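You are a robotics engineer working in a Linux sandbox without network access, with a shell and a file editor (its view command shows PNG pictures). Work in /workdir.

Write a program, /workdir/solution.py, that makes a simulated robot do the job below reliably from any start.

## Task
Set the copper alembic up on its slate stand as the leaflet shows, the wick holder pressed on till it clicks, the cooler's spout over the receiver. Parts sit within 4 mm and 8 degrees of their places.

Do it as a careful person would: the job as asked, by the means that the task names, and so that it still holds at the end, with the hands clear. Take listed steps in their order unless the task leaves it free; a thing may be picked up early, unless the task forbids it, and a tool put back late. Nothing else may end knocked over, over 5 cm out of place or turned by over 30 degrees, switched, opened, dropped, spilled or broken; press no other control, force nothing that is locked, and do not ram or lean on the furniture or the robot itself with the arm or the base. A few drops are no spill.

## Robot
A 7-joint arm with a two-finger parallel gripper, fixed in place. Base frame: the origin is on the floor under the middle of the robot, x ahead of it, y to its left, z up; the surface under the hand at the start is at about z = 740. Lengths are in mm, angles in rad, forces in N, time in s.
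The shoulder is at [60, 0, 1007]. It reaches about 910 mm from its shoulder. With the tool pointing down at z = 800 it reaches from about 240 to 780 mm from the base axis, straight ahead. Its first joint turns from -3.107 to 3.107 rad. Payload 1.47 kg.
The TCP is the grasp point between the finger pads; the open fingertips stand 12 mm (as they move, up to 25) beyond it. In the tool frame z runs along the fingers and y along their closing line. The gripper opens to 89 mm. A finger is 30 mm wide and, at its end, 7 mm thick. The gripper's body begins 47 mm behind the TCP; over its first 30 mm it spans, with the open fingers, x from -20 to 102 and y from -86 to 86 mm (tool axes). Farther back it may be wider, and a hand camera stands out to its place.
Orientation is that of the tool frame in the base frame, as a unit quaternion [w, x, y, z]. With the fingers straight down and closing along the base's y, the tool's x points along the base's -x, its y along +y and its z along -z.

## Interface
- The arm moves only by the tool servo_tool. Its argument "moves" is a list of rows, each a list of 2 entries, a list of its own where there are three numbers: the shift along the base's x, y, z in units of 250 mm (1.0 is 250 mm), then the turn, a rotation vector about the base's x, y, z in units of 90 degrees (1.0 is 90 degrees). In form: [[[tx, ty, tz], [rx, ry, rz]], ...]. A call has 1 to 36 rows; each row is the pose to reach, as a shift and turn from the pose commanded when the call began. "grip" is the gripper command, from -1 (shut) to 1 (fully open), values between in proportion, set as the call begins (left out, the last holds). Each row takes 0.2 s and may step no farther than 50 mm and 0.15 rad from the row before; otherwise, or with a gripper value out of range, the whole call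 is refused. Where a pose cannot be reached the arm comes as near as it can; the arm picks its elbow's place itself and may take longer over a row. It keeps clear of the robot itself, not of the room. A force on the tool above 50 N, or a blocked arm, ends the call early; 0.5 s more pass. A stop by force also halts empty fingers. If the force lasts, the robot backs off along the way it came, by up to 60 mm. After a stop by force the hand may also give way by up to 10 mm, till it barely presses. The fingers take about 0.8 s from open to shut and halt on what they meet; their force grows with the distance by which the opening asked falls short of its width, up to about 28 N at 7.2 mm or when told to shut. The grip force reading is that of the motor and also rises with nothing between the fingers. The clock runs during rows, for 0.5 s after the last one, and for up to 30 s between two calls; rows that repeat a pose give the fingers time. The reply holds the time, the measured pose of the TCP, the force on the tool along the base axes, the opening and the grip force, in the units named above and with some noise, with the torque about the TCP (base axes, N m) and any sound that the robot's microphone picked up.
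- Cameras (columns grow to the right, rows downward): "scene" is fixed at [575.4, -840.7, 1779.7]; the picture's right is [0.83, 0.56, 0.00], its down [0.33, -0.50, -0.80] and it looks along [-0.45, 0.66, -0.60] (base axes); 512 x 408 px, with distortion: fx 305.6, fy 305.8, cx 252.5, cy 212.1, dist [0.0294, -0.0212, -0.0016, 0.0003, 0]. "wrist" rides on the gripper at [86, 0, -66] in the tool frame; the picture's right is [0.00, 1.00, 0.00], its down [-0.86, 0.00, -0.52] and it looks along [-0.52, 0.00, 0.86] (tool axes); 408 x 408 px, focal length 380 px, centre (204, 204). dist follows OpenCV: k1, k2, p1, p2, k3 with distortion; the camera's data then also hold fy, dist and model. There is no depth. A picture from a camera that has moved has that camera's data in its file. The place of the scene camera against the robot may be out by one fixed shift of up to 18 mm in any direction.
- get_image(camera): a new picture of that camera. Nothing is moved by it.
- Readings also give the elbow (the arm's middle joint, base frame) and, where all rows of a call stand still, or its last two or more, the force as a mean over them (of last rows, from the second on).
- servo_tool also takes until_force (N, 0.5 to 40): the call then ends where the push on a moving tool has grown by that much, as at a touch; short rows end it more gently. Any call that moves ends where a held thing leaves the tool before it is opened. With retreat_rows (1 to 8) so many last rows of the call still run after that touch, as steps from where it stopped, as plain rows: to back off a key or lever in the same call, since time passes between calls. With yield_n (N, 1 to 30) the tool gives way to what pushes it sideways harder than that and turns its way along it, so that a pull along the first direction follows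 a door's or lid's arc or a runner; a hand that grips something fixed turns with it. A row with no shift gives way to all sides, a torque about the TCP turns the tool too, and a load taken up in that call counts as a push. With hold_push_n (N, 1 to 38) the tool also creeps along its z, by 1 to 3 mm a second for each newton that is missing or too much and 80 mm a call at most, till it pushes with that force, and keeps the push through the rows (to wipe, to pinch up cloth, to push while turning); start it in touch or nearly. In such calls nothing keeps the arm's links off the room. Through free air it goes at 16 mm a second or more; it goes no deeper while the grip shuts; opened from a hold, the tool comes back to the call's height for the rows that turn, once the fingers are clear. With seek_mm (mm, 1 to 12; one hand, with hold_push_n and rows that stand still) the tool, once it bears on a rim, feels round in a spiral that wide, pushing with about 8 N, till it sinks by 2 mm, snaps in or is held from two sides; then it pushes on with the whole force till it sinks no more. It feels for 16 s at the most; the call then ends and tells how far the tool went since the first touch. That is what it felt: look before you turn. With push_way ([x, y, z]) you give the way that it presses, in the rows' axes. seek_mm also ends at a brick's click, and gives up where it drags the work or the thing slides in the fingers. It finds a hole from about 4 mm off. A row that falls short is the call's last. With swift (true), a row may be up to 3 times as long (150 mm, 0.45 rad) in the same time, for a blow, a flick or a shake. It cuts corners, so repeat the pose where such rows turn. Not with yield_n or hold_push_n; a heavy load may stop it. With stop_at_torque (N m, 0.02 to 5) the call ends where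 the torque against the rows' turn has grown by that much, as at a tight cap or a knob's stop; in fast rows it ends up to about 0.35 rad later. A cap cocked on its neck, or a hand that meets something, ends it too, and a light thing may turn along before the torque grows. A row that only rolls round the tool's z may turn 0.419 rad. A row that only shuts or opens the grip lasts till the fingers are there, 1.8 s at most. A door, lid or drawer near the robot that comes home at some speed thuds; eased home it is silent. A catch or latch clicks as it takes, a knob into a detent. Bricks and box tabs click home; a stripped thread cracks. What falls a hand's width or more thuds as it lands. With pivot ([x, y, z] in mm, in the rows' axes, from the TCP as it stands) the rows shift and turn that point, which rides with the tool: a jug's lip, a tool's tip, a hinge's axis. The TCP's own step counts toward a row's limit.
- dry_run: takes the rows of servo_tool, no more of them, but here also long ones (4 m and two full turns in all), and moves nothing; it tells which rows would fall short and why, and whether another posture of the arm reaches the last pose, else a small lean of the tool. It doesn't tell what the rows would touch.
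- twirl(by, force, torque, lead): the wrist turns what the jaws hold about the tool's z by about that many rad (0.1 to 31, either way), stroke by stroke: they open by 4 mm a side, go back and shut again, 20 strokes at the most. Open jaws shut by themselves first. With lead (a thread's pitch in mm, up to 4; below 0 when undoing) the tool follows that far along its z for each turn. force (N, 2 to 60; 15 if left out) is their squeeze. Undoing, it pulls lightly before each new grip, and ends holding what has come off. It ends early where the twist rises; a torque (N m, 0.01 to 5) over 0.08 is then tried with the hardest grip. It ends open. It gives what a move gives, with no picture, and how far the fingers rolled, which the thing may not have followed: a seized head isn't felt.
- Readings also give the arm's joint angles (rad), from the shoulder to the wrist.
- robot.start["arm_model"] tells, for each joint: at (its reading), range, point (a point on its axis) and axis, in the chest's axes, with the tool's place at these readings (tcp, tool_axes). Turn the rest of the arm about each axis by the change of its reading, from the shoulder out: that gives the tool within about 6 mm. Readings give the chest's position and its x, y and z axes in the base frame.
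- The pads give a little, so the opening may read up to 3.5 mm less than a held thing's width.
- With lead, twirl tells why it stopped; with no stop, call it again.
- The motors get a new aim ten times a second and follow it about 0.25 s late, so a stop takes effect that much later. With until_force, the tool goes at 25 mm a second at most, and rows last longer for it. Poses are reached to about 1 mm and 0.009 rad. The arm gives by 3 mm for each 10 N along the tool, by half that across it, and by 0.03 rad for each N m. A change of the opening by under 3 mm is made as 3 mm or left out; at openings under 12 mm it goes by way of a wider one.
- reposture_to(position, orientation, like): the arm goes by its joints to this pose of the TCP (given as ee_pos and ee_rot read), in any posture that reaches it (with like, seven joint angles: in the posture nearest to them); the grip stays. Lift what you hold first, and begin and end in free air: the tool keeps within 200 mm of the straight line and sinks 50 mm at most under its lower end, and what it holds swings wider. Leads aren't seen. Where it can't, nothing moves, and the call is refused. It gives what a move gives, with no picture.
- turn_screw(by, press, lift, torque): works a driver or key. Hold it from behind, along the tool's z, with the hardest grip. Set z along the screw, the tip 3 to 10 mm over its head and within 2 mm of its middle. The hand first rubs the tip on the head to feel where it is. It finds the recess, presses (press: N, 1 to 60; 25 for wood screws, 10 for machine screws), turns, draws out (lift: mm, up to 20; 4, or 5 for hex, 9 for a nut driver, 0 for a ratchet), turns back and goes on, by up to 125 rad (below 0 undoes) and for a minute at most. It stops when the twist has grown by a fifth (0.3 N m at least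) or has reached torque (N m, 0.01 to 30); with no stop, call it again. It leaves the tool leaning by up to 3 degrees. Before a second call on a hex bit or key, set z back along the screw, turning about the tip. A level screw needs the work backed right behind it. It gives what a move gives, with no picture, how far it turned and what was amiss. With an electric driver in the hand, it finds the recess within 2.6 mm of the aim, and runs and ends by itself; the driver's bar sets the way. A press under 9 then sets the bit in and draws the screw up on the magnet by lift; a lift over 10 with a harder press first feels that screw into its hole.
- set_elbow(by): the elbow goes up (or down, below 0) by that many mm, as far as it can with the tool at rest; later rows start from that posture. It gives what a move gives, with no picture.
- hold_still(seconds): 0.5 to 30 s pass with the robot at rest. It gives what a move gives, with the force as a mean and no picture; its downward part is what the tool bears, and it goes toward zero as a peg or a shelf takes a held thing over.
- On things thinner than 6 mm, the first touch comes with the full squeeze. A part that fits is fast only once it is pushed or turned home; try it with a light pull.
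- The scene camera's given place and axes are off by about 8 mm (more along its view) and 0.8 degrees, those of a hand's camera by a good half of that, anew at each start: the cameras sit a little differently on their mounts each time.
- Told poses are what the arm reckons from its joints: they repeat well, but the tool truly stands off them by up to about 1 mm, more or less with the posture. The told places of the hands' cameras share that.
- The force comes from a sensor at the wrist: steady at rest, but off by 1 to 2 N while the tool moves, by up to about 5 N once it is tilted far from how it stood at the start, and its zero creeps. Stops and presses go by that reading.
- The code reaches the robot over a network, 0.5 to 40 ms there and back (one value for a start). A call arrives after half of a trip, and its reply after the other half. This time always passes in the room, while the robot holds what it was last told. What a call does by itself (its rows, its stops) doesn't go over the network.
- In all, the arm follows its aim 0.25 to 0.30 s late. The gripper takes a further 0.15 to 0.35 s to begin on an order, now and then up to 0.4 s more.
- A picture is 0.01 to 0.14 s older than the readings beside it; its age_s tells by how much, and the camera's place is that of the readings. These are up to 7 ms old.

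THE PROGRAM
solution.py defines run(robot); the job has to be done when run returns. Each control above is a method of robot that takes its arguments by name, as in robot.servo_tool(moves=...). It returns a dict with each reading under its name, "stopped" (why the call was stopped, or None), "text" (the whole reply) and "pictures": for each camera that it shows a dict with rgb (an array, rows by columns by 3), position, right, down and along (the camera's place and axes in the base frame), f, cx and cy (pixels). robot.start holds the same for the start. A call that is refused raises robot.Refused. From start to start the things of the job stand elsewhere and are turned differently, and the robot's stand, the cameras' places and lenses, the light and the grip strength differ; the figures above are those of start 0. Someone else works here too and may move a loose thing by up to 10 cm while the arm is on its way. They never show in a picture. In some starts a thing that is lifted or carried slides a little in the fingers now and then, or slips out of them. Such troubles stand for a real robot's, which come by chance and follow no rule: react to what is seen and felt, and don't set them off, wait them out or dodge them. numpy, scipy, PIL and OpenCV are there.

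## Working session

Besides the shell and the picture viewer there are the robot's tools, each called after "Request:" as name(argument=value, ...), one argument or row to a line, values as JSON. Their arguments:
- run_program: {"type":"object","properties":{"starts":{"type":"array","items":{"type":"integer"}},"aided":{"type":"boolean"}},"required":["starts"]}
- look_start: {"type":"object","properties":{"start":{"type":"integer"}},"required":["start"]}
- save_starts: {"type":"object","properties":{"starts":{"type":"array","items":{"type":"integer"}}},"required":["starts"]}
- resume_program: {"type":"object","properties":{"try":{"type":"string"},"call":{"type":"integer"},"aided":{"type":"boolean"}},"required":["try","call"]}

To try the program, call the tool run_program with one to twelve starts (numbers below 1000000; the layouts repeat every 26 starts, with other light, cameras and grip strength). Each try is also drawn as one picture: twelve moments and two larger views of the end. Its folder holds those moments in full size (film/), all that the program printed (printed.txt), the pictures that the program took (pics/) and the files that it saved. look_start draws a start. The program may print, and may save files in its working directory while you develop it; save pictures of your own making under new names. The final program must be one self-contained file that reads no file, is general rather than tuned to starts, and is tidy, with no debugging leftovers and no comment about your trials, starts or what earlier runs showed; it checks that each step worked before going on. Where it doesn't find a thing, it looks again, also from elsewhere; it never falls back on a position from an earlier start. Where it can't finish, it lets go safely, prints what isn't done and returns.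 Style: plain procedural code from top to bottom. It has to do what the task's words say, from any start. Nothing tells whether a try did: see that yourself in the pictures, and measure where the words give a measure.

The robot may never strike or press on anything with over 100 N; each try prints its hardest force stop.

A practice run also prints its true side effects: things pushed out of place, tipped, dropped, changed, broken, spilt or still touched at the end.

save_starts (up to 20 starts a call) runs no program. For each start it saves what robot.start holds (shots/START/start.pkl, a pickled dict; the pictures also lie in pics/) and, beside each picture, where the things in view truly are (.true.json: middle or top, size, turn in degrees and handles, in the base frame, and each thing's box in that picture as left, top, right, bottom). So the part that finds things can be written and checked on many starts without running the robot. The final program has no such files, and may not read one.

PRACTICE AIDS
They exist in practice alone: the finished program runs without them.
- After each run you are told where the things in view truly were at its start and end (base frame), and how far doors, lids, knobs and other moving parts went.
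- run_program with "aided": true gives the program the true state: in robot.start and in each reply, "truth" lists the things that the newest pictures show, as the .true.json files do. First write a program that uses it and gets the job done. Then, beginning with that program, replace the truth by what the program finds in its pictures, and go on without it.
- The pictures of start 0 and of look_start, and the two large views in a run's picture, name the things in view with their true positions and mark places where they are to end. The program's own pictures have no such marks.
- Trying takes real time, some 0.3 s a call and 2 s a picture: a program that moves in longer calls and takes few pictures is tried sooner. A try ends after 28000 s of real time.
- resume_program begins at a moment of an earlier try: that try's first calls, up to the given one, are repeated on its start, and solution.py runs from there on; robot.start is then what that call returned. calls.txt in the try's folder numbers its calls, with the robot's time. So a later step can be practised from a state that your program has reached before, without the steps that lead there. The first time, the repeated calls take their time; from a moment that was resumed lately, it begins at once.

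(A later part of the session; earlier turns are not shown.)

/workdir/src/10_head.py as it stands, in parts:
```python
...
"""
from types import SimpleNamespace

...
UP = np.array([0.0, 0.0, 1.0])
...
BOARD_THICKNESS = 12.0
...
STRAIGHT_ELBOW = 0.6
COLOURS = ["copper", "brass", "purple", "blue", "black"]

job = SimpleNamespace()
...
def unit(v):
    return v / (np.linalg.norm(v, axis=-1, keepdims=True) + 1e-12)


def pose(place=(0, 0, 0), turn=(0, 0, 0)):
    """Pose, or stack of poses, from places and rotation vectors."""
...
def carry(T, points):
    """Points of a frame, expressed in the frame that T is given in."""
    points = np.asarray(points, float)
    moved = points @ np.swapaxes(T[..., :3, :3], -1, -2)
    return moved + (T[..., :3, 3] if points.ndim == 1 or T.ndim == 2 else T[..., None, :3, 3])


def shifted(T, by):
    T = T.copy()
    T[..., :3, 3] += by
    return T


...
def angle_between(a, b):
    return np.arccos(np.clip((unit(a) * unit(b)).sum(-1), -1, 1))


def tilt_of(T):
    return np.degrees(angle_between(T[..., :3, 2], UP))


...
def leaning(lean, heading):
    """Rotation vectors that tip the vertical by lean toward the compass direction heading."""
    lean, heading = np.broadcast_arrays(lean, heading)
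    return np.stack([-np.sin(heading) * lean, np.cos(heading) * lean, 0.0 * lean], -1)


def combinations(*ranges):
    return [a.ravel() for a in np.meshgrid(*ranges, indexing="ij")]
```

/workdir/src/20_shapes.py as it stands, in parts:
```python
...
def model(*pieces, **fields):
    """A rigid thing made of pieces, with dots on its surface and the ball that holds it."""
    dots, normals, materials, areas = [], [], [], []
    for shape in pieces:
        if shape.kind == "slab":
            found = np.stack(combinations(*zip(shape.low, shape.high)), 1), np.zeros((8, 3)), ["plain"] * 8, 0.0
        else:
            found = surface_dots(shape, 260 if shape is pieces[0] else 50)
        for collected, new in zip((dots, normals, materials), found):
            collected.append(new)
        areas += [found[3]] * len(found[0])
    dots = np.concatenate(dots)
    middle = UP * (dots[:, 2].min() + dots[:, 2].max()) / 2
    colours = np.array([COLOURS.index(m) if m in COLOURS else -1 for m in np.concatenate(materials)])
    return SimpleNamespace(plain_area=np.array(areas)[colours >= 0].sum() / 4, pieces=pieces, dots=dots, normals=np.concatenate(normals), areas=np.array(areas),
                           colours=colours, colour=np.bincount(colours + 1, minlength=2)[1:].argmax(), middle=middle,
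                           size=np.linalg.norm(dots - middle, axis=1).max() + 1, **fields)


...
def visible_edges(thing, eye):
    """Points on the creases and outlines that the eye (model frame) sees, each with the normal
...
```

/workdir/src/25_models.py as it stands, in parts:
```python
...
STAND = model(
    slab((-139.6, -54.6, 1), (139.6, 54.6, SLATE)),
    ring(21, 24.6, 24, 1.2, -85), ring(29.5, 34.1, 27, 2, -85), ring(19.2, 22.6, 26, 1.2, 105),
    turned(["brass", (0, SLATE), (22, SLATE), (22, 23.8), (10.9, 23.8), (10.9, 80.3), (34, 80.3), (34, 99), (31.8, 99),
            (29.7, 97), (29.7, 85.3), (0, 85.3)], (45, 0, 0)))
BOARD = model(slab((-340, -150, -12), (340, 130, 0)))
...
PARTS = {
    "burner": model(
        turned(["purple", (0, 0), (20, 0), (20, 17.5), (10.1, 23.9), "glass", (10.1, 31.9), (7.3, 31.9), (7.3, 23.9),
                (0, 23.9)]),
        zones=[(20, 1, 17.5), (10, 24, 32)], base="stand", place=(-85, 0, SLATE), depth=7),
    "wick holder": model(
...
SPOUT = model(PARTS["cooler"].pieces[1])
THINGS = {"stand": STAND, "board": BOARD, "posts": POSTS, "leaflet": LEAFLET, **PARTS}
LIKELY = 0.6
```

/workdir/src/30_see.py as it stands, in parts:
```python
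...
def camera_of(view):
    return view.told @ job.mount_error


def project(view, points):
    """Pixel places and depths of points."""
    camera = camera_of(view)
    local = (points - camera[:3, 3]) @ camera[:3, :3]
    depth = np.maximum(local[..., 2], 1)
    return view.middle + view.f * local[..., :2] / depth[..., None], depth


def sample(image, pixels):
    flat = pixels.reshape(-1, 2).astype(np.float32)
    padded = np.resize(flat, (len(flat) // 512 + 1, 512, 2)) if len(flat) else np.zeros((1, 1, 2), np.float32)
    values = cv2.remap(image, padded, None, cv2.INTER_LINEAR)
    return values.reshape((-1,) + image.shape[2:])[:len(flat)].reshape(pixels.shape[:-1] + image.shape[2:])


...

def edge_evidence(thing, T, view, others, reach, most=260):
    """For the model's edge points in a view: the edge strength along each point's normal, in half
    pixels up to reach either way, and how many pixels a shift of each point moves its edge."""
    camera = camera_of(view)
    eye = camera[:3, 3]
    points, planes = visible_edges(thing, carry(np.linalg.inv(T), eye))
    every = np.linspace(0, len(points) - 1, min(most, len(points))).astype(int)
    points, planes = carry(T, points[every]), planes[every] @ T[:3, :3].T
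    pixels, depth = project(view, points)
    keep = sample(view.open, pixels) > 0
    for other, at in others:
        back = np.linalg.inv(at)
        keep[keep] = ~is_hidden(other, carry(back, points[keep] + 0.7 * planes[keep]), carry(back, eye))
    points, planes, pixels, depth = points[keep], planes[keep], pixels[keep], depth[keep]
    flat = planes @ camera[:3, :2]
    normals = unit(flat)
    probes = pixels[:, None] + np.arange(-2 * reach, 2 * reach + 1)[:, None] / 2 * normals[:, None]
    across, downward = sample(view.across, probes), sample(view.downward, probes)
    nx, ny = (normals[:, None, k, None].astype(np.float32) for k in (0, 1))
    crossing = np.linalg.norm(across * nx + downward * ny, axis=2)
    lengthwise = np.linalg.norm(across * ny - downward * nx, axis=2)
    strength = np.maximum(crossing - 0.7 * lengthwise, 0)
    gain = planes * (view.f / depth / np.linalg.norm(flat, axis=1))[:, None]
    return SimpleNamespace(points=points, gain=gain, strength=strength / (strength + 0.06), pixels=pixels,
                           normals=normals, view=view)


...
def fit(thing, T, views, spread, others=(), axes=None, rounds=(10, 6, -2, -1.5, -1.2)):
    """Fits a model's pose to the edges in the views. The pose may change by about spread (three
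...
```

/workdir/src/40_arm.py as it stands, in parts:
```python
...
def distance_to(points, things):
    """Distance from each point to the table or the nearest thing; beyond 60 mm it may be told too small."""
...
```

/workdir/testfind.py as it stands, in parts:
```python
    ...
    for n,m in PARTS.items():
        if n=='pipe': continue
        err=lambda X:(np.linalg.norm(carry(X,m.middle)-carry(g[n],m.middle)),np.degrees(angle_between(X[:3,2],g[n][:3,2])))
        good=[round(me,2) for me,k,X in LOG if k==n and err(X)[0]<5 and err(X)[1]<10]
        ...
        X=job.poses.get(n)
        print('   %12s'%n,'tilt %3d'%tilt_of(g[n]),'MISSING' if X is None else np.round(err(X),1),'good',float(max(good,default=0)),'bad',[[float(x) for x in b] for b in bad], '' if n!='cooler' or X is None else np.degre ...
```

View /workdir/v/a.png

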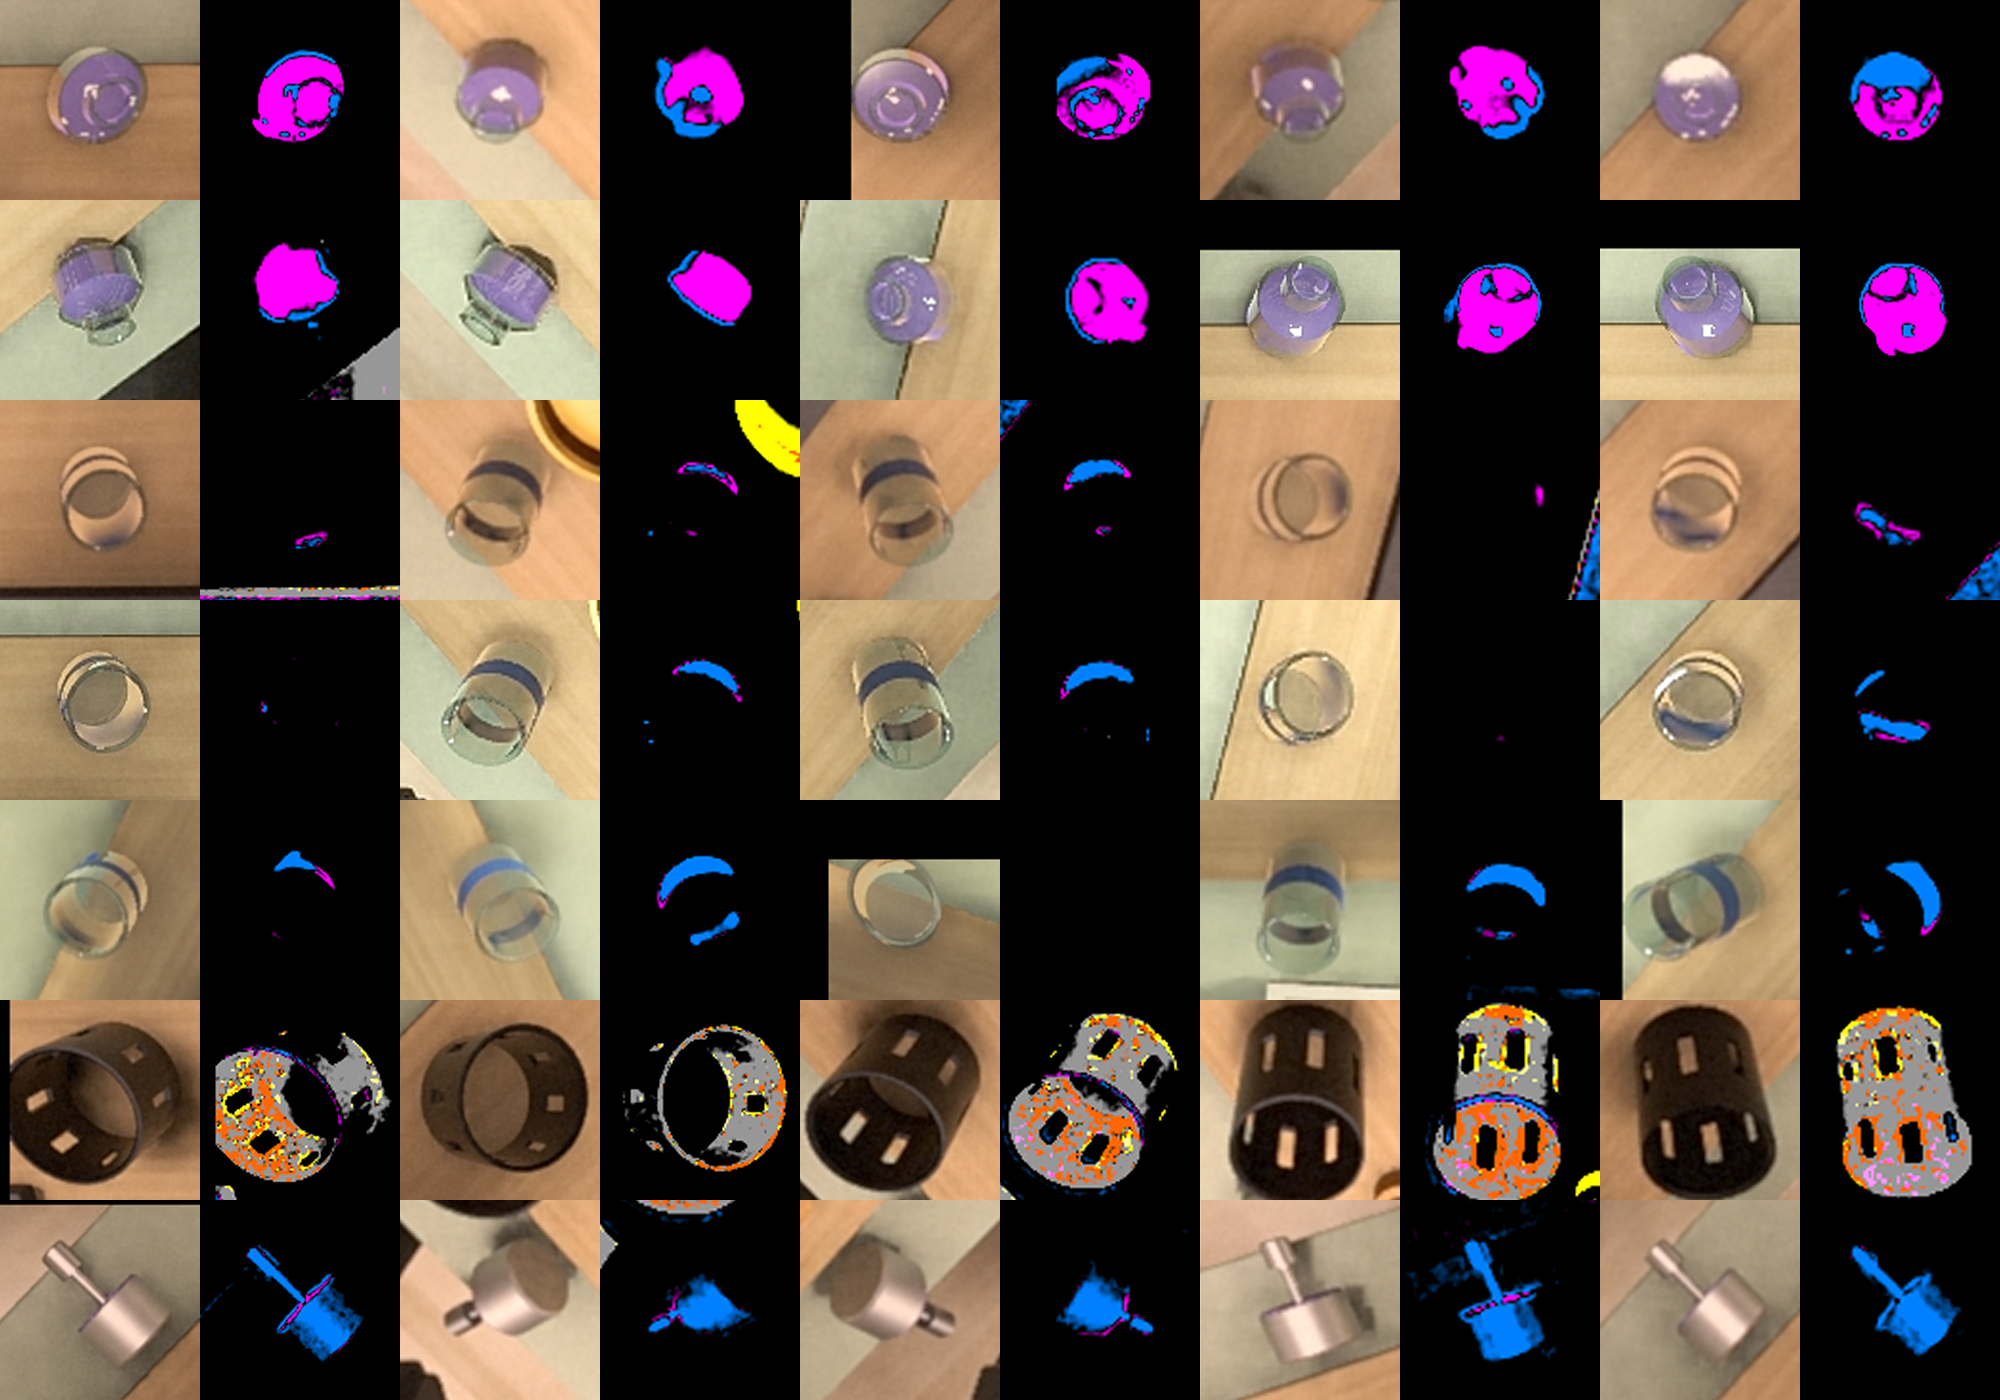

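```bash
cd /workdir && cat > src/35_find.py <<'E'
# ---------------------------------------------------------------- finding things

def others_than(*names):
    """The things, as (model, pose), whose places are known."""
    return [(THINGS[name], T) for name, T in job.poses.items() if name not in names]


def hiders(name):
    """The known things that may stand between the camera and the named one."""
    return others_than(name, job.held, "board", "leaflet")


def soft_step(value, width):
    return np.clip(value / width, -1, 1)


def colour_maps(view):
    """For each of COLOURS, from -1 to 1, how much each pixel looks like it; the slate counts as grey."""
    rgb = cv2.GaussianBlur(view.rgb, (0, 0), 0.6)
    level = np.log(rgb / job.slate_colour + 0.12)
    red, yellow, light = level[..., 0] - level[..., 1], level[..., 1] - level[..., 2], level.mean(2)
    coppery = red - 0.45 * yellow
    glare = np.where(rgb[..., 1] > 0.92, 0, -1)
    maps = [np.maximum(glare, np.minimum(soft_step(coppery - 0.12, 0.06), soft_step(red - 0.27, 0.06))),
            np.maximum(glare, np.minimum(soft_step(0.2 - coppery, 0.06), soft_step(yellow - 0.5, 0.08))),
            soft_step(-yellow - 0.04, 0.1).clip(-0.4),
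            np.minimum(soft_step(0.07 - yellow, 0.05), soft_step(light - 0.3, 0.2)).clip(-0.1),
            np.minimum(soft_step(-0.4 - light, 0.15), soft_step(0.4 - red, 0.06)).clip(-0.4)]
    return (np.stack(maps, -1) * view.open[..., None]).astype(np.float16)


def edge_maps(view):
    """For eight directions of the edge normal: how much stronger such an edge is near each pixel than around it."""
    maps = []
    for turn in np.arange(8) * np.pi / 8:
        strength = edge_strength(view.across, view.downward, float(np.cos(turn)), float(np.sin(turn))) * view.open
        maps.append(cv2.GaussianBlur(strength, (0, 0), 1.3) - 0.7 * cv2.GaussianBlur(strength, (0, 0), 6))
    return np.stack(maps, -1).astype(np.float16)


def fill_hull(mask, view, points):
    pixels, depth = project(view, points.reshape(-1, 3))
    if depth.min() > 20:
        cv2.fillConvexPoly(mask, cv2.convexHull(np.rint(pixels).astype(np.int32)), 1)


def blank_out(views, things):
    """Takes the pixels that the things explain out of the views' colour maps."""
    for view in views:
        rounded, flat = np.zeros((2,) + view.open.shape, np.uint8)
        for thing, T in things:
            pixel, depth = project(view, carry(T, thing.middle))
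            if np.abs(pixel - view.middle).max() > 260 + 1.5 * view.f * thing.size / depth or thing is BOARD:
                continue
            for shape in thing.pieces:
                if shape.kind == "slab":
                    fill_hull(flat, view, carry(T, np.stack(combinations(*zip(shape.low - 2, shape.high + 2)), 1)))
                    continue
                for row in range(0, len(shape.skin) - 1, 3):
                    fill_hull(rounded, view, carry(T, shape.skin[row:row + 4]))
        view.colours[cv2.dilate(rounded, np.ones((3, 3), np.uint8)) > 0] = 0
        view.colours[flat > 0, COLOURS.index("steel")] = 0


def looked_up(maps, view, points, channels):
    pixels = np.clip(project(view, points)[0] + 0.5, 0, len(maps) - 1).astype(int)
    return maps[pixels[..., 1], pixels[..., 0], channels].astype(np.float32)


def colour_match(thing, poses, views, every=1):
    """For each pose: the area over which the thing's colours are seen where it would show them, less the
    area where they are not, as a share of its usual area."""
    used = np.flatnonzero(thing.colours >= 0)[::every]
    colours = thing.colours[used]
    weights = thing.areas[used] * np.where(colours == thing.colour, 1, 2)
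    dots = carry(poses, thing.dots[used])
    area, looks = np.zeros((2, len(poses)))
    for view in views:
        toward = unit(camera_of(view)[:3, 3] - carry(poses, thing.middle))
        facing = np.maximum(np.einsum("hi,hij->hj", toward, poses[:, :3, :3]) @ thing.normals[used].T, 0) * weights
        values = looked_up(view.colours, view, dots, colours)
        area += (facing * values).sum(1)
        looks += 0.3 + 0.7 * (values != 0).mean(1)
    return 4 * area / (looks * weights.sum())


@functools.cache
def outline_table(name):
    """A round part's edge points and their normals, as seen from 31 angles off its axis."""
    thing = model(PARTS[name].pieces[0])
    table = []
    for angle in np.linspace(0.02, np.pi - 0.02, 31):
        edges = np.hstack(visible_edges(thing, thing.middle + 330 * np.array([np.sin(angle), 0, np.cos(angle)])))
        table.append(edges[np.linspace(0, len(edges) - 1, 70).astype(int)])
    return np.array(table)


def edge_match(name, poses, views):
    """For each pose: how well a round part's edges lie on edges of the views."""
    total = np.zeros(len(poses))
    for view in views:
        camera = camera_of(view)
        toward = np.einsum("hi,hij->hj", unit(camera[:3, 3] - carry(poses, PARTS[name].middle)), poses[:, :3, :3])
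        edges = outline_table(name)[np.rint(np.arccos(toward[:, 2]) * 30 / np.pi).astype(int)]
        facing = poses @ pose(turn=np.arctan2(toward[:, 1], toward[:, 0])[:, None] * UP)
        normals = edges[..., 3:] @ (np.swapaxes(facing[:, :3, :3], 1, 2) @ camera[:3, :2])
        ways = np.rint(np.arctan2(normals[..., 1], normals[..., 0]) * 8 / np.pi).astype(int) % 8
        total += looked_up(view.edges, view, carry(facing, edges[..., :3]), ways).mean(1)
    return total / len(views)


def ground_under(points):
    """Height of the table, board or slate under the points."""
    local = carry(np.linalg.inv(job.poses["stand"]), points)
    height = np.full(points.shape[:-1], -BOARD_THICKNESS)
    for shape in (BOARD.pieces[0], STAND.pieces[0]):
        height[((local[..., :2] > shape.low[:2]) & (local[..., :2] < shape.high[:2])).all(-1)] = shape.high[2]
    return height + job.poses["stand"][2, 3]


def resting_poses(thing, guesses):
    """Poses on the ground from rows of: x and y of the middle, lift, and two components of the lean."""
    poses = pose(guesses[:, :3] * [1, 1, 0], np.c_[guesses[:, 3:], 0 * guesses[:, 0]]) @ pose(-thing.middle)
    dots = carry(poses, thing.dots[:260:3])
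    return shifted(poses, ((ground_under(dots) - dots[..., 2]).max(1) + guesses[:, 2])[:, None] * UP)


def views_of(point, views, margin, most):
    """The nearest views that show the point well inside their open pixels, slanted ones first."""
    ranked = []
    for view in views:
        pixels, depth = project(view, point + margin * np.r_[np.eye(3), -np.eye(3)])
        share = sample(view.open, pixels).mean()
        steep = angle_between(camera_of(view)[:3, 3] - point, UP) < 0.3
        if share > 0.6 and depth.min() > 30:
            ranked.append((depth.mean() / share ** 2 * (1 + 0.4 * steep), len(ranked), view))
    return [view for _, _, view in sorted(ranked)[:most]]


def colour_spots(colours, views, centre, reach):
    """Places around the centre pose where the views agree on a patch of the colours a little above the ground."""
    x, y = np.meshgrid(*[np.arange(-r, r + 1, 5.0) for r in reach])
    ground = carry(centre, np.c_[x.ravel(), y.ravel(), 0 * x.ravel()])
    ground[:, 2] = ground_under(ground)
    votes, seen = np.zeros((2, 2, len(ground)))
    for view in views:
        maps = view.colours.astype(np.float32)
        found = np.sqrt(cv2.GaussianBlur(maps[..., colours].max(2).clip(0), (0, 0), 6))
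        clear = cv2.GaussianBlur(np.abs(maps).max(2), (0, 0), 6)
        for k, height in enumerate((12, 28)):
            pixels = project(view, ground + height * UP)[0]
            votes[k] += sample(found, pixels)
            seen[k] += sample(clear, pixels)
    share = (votes / (seen + 1)).max(0).reshape(x.shape)
    share = cv2.GaussianBlur(share, (0, 0), 2) - cv2.GaussianBlur(share, (0, 0), 12)
    peaks = (share == ndimage.maximum_filter(share, 9)) & (share > 0.05)
    peaks = np.flatnonzero(peaks.ravel() & (distance_to(ground + 20 * UP, others_than(job.held)) > 3))
    return ground[peaks[np.argsort(-share.ravel()[peaks])][:8]]


def likely_poses(name, spot, views):
    """Up to three differently turned resting poses near the spot that match the views best."""
    thing = PARTS[name]
    leans = [(0, 0)] + [(lean, heading) for lean, count in ((26, 7), (58, 10), (90, 14), (118, 10))
                        for heading in np.arange(count) * 360 / count]
    leans = leaning(*np.radians(leans).T)[:, :2]
    i, x, y = combinations(np.arange(len(leans)), *[np.linspace(-1, 1, 5) * min(0.6 * thing.size, 20)] * 2)
    guesses = np.c_[spot[0] + x, spot[1] + y, 0 * x, leans[i]].reshape(len(leans), -1, 5)
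    match = colour_match(thing, resting_poses(thing, guesses.reshape(-1, 5)), views, 3).reshape(len(leans), -1)
    if match.max() < 0.06:
        return []
    guesses, match = guesses[np.arange(len(leans)), match.argmax(1)], match.max(1)
    guesses, random = guesses[np.r_[0, 0, 1 + np.argsort(-match[1:])]], np.random.default_rng(0)
    for scale, kept in ((1.2, 30), (1.0, 24), (0.7, 14), (0.5, 10), (0.35, 8), (0.2, 8)):
        guesses = guesses[:kept]
        tries = guesses[:, None] + random.normal(size=(kept, 36, 5)) * [4.5, 4.5, 1, 0.15, 0.15] * scale
        tries[:, 0], tries[:2, :, 3:] = guesses, 0
        poses = resting_poses(thing, tries.reshape(-1, 5))
        match = edge_match(name, poses, views) + 0.2 * colour_match(thing, poses, views, 3).clip(max=0.9)
        match = match.reshape(kept, -1) - 0.001 * tries[..., 2] ** 2
        order = np.r_[0, 1, 2 + np.argsort(-match[2:].max(1))]
        guesses, match = tries[order, match.argmax(1)[order]], match.max(1)[order]
    chosen = []
    for T in resting_poses(thing, guesses[np.argsort(-match)][:(match > 0.72 * match.max()).sum()]):
        if all(angle_between(T[:3, 2], other[:3, 2]) > 0.25 for other in chosen):
            chosen.append(T)
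    return chosen[:3]


def judge(name, T, views, spread, **options):
    """Fits a part's pose from T; returns it with its merit, which is about 1 where the part truly is."""
    thing = THINGS[name]
    T, support = fit(thing, T, views, spread, hiders(name), **options)
    return T, 2 * support + 0.25 * min(colour_match(thing, T[None], views)[0], 0.9)


def with_spout_found(T, views):
    """The cooler's pose turned about its axis to where the pictures show the spout."""
    poses = T @ pose(turn=np.radians(np.arange(0, 360, 3))[:, None] * UP)
    return poses[colour_match(SPOUT, poses, views).argmax()]


def offers_at(spot, names, views):
    """(merit, name, pose) for those of the parts that may be at the spot."""
    views = views_of(spot + 20 * UP, views, 28, 4)
    offers = []
    for name in names if len(views) > 1 else ():
        for T in likely_poses(name, spot, views):
            lean = 0.08 if tilt_of(T) > 1 else 0.02
            T = with_spout_found(T, views) if name == "cooler" else T
            T, merit = judge(name, T, views, [2.5, 2.5, 2, lean, lean, 0.1], rounds=(6, -2, -1.5))
            offers.append((merit + 0.04 * (tilt_of(T) < 3), name, T))
    return offers


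def find_parts(names, views, centre, reach):
    """Searches the views for the named parts around a centre pose and notes the poses of those it finds."""
    for name in names:
        job.poses.pop(name, None)
    for view in views:
        view.colours, view.edges = colour_maps(view), edge_maps(view)
    blank_out(views, others_than(job.held))
    for colours, group in LOOKALIKES:
        tried, offers = [], []
        for enough in (0.85, 0.75, LIKELY):
            wanted = [name for name in group if name in names and name not in job.poses]
            for spot in colour_spots([COLOURS.index(c) for c in colours], views, centre, reach) if wanted else ():
                if all(np.linalg.norm(spot - old) > 8 for old in tried):
                    tried.append(spot)
                    offers += offers_at(spot, wanted, views)
            for merit, name, T in sorted(offers, key=lambda offer: -offer[0]):
                if merit < enough or name in job.poses:
                    continue
                if (distance_to(carry(T, PARTS[name].dots), others_than(job.held)) < -4).mean() < 0.04:
                    job.poses[name] = T
                    blank_out(views, [(PARTS[name], T)])
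E
python3 - <<'E'
s=open('/workdir/src/10_head.py').read()
s=s.replace('"purple", "blue", "black"','"bluish", "steel", "black"').replace("from types","import functools\nfrom types")
open('/workdir/src/10_head.py','w').write(s)
s=open('/workdir/src/25_models.py').read()
s=s.replace('"purple"','"bluish"').replace('"blue"','"bluish"').replace("LIKELY = 0.6",'''LOOKALIKES = [(["copper"], ["boiler", "column", "dome", "cooler", "coil"]), (["black"], ["stove"]),
              (["bluish", "steel"], ["burner", "herb insert", "receiver"]), (["brass"], ["wick holder"])]
LIKELY = 0.6''')
open('/workdir/src/25_models.py','w').write(s)
s=open('/workdir/src/20_shapes.py').read()
s=s.replace("plain_area=np.array(areas)[colours >= 0].sum() / 4, ","")
open('/workdir/src/20_shapes.py','w').write(s)
s=open('/workdir/src/30_see.py').read()
s=s.replace('''    across, downward = sample(view.across, probes), sample(view.downward, probes)
    nx, ny = (normals[:, None, k, None].astype(np.float32) for k in (0, 1))
    crossing = np.linalg.norm(across * nx + downward * ny, axis=2)
    lengthwise = np.linalg.norm(across * ny - downward * nx, axis=2)
    strength = np.maximum(crossing - 0.7 * lengthwise, 0)
''','''    nx, ny = (normals[:, None, k, None].astype(np.float32) for k in (0, 1))
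    strength = edge_strength(sample(view.across, probes), sample(view.downward, probes), nx, ny)
''').replace('''strength=strength / (strength + 0.06), pixels=pixels,
                           normals=normals, view=view)''','''strength=strength, pixels=pixels, normals=normals)''')
s=s.replace('''def edge_evidence(''','''def edge_strength(across, downward, nx, ny):
    """From 0 to 1, how clearly the colour gradients show an edge with the normal (nx, ny)."""
    crossing, lengthwise = across * nx + downward * ny, across * ny - downward * nx
    crossing, lengthwise = (np.sqrt(np.einsum("...c,...c->...", g, g)) for g in (crossing, lengthwise))
    strength = np.maximum(crossing - 0.7 * lengthwise, 0)
    return strength / (strength + 0.06)


def edge_evidence(''')
open('/workdir/src/30_see.py','w').write(s)
s=open('/workdir/testfind.py').read()
s=s.replace("        if n=='pipe': continue\n","        if n=='pipe' or (n=='herb insert' and '21' in run): continue\n").replace("        print('   %12s'","        if X is None or err(X)[0]>4 or err(X)[1]>6 or max(good,default=0)<.75 or (bad and bad[-1][0]>max(good)-.08): print('   %12s'")
open('/workdir/testfind.py','w').write(s)
E
export OMP_NUM_THREADS=1 OPENBLAS_NUM_THREADS=1; (python3 testfind.py 6 21 24 > /tmp/1.txt 2>&1 & python3 testfind.py 7 18 2 13 > /tmp/2.txt 2>&1; wait); cat /tmp/1.txt /tmp/2.txt
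```

```text
009_start6 13.0 s 102 fits
         burner tilt   0 MISSING good 0.0 bad [[0.56, 140.0, 115.0], [0.59, 148.0, 120.0]] 
    herb insert tilt  89 MISSING good 0.0 bad [[0.57, 167.0, 110.0], [0.58, 277.0, 115.0]] 
       receiver tilt   0 MISSING good 0.0 bad [[0.55, 213.0, 123.0], [0.56, 100.0, 76.0]] 
010_start21 11.9 s 95 fits
         burner tilt   0 [1.4 4.7] good 0.77 bad [[0.79, 8.0, 125.0], [0.83, 9.0, 124.0]] 
       receiver tilt   0 [483.9 128.5] good 0.0 bad [[0.59, 88.0, 102.0], [0.63, 484.0, 129.0]] 
010_start24 12.8 s 106 fits
          stove tilt  20 [0.6 0.1] good 1.15 bad [[0.69, 323.0, 15.0], [1.12, 1.0, 180.0]] 
       receiver tilt   0 [364.8  45.4] good 0.0 bad [[0.69, 365.0, 137.0], [0.71, 365.0, 45.0]] 
010_start7 16.0 s 134 fits
         burner tilt  31 [0.7 2.5] good 0.78 bad [[0.67, 387.0, 110.0], [0.75, 390.0, 149.0]] 
         column tilt  59 [1.2 0.5] good 0.93 bad [[0.77, 649.0, 62.0], [0.87, 652.0, 114.0]] 
       receiver tilt   0 [444.   18.5] good 0.0 bad [[0.58, 441.0, 24.0], [0.63, 444.0, 18.0]] 
010_start18 13.5 s 120 fits
         burner tilt  35 [0.5 1.6] good 0.74 bad [[0.67, 6.0, 117.0], [0.7, 2.0, 115.0]] 
         column tilt  93 [1.5 0.4] good 0.93 bad [[0.77, 4.0, 175.0], [0.88, 381.0, 95.0]] 
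       receiver tilt   0 [395.9   4.4] good 0.0 bad [[0.59, 396.0, 22.0], [0.62, 396.0, 4.0]] 
010_start2 12.1 s 102 fits
         burner tilt   0 MISSING good 0.0 bad [[0.54, 206.0, 127.0], [0.58, 269.0, 121.0]] 
    herb insert tilt  35 MISSING good 0.0 bad [[0.56, 304.0, 22.0], [0.57, 195.0, 13.0]] 
       receiver tilt  91 [224.7  33.4] good 0.0 bad [[0.61, 225.0, 37.0], [0.62, 225.0, 33.0]] 
010_start13 11.9 s 100 fits
           dome tilt 119 [ 2.7 20.7] good 1.01 bad [[0.89, 5.0, 35.0], [1.01, 3.0, 21.0]] 
       receiver tilt   0 [285.8 162.3] good 0.0 bad [[0.71, 287.0, 162.0], [0.72, 286.0, 162.0]] 
```

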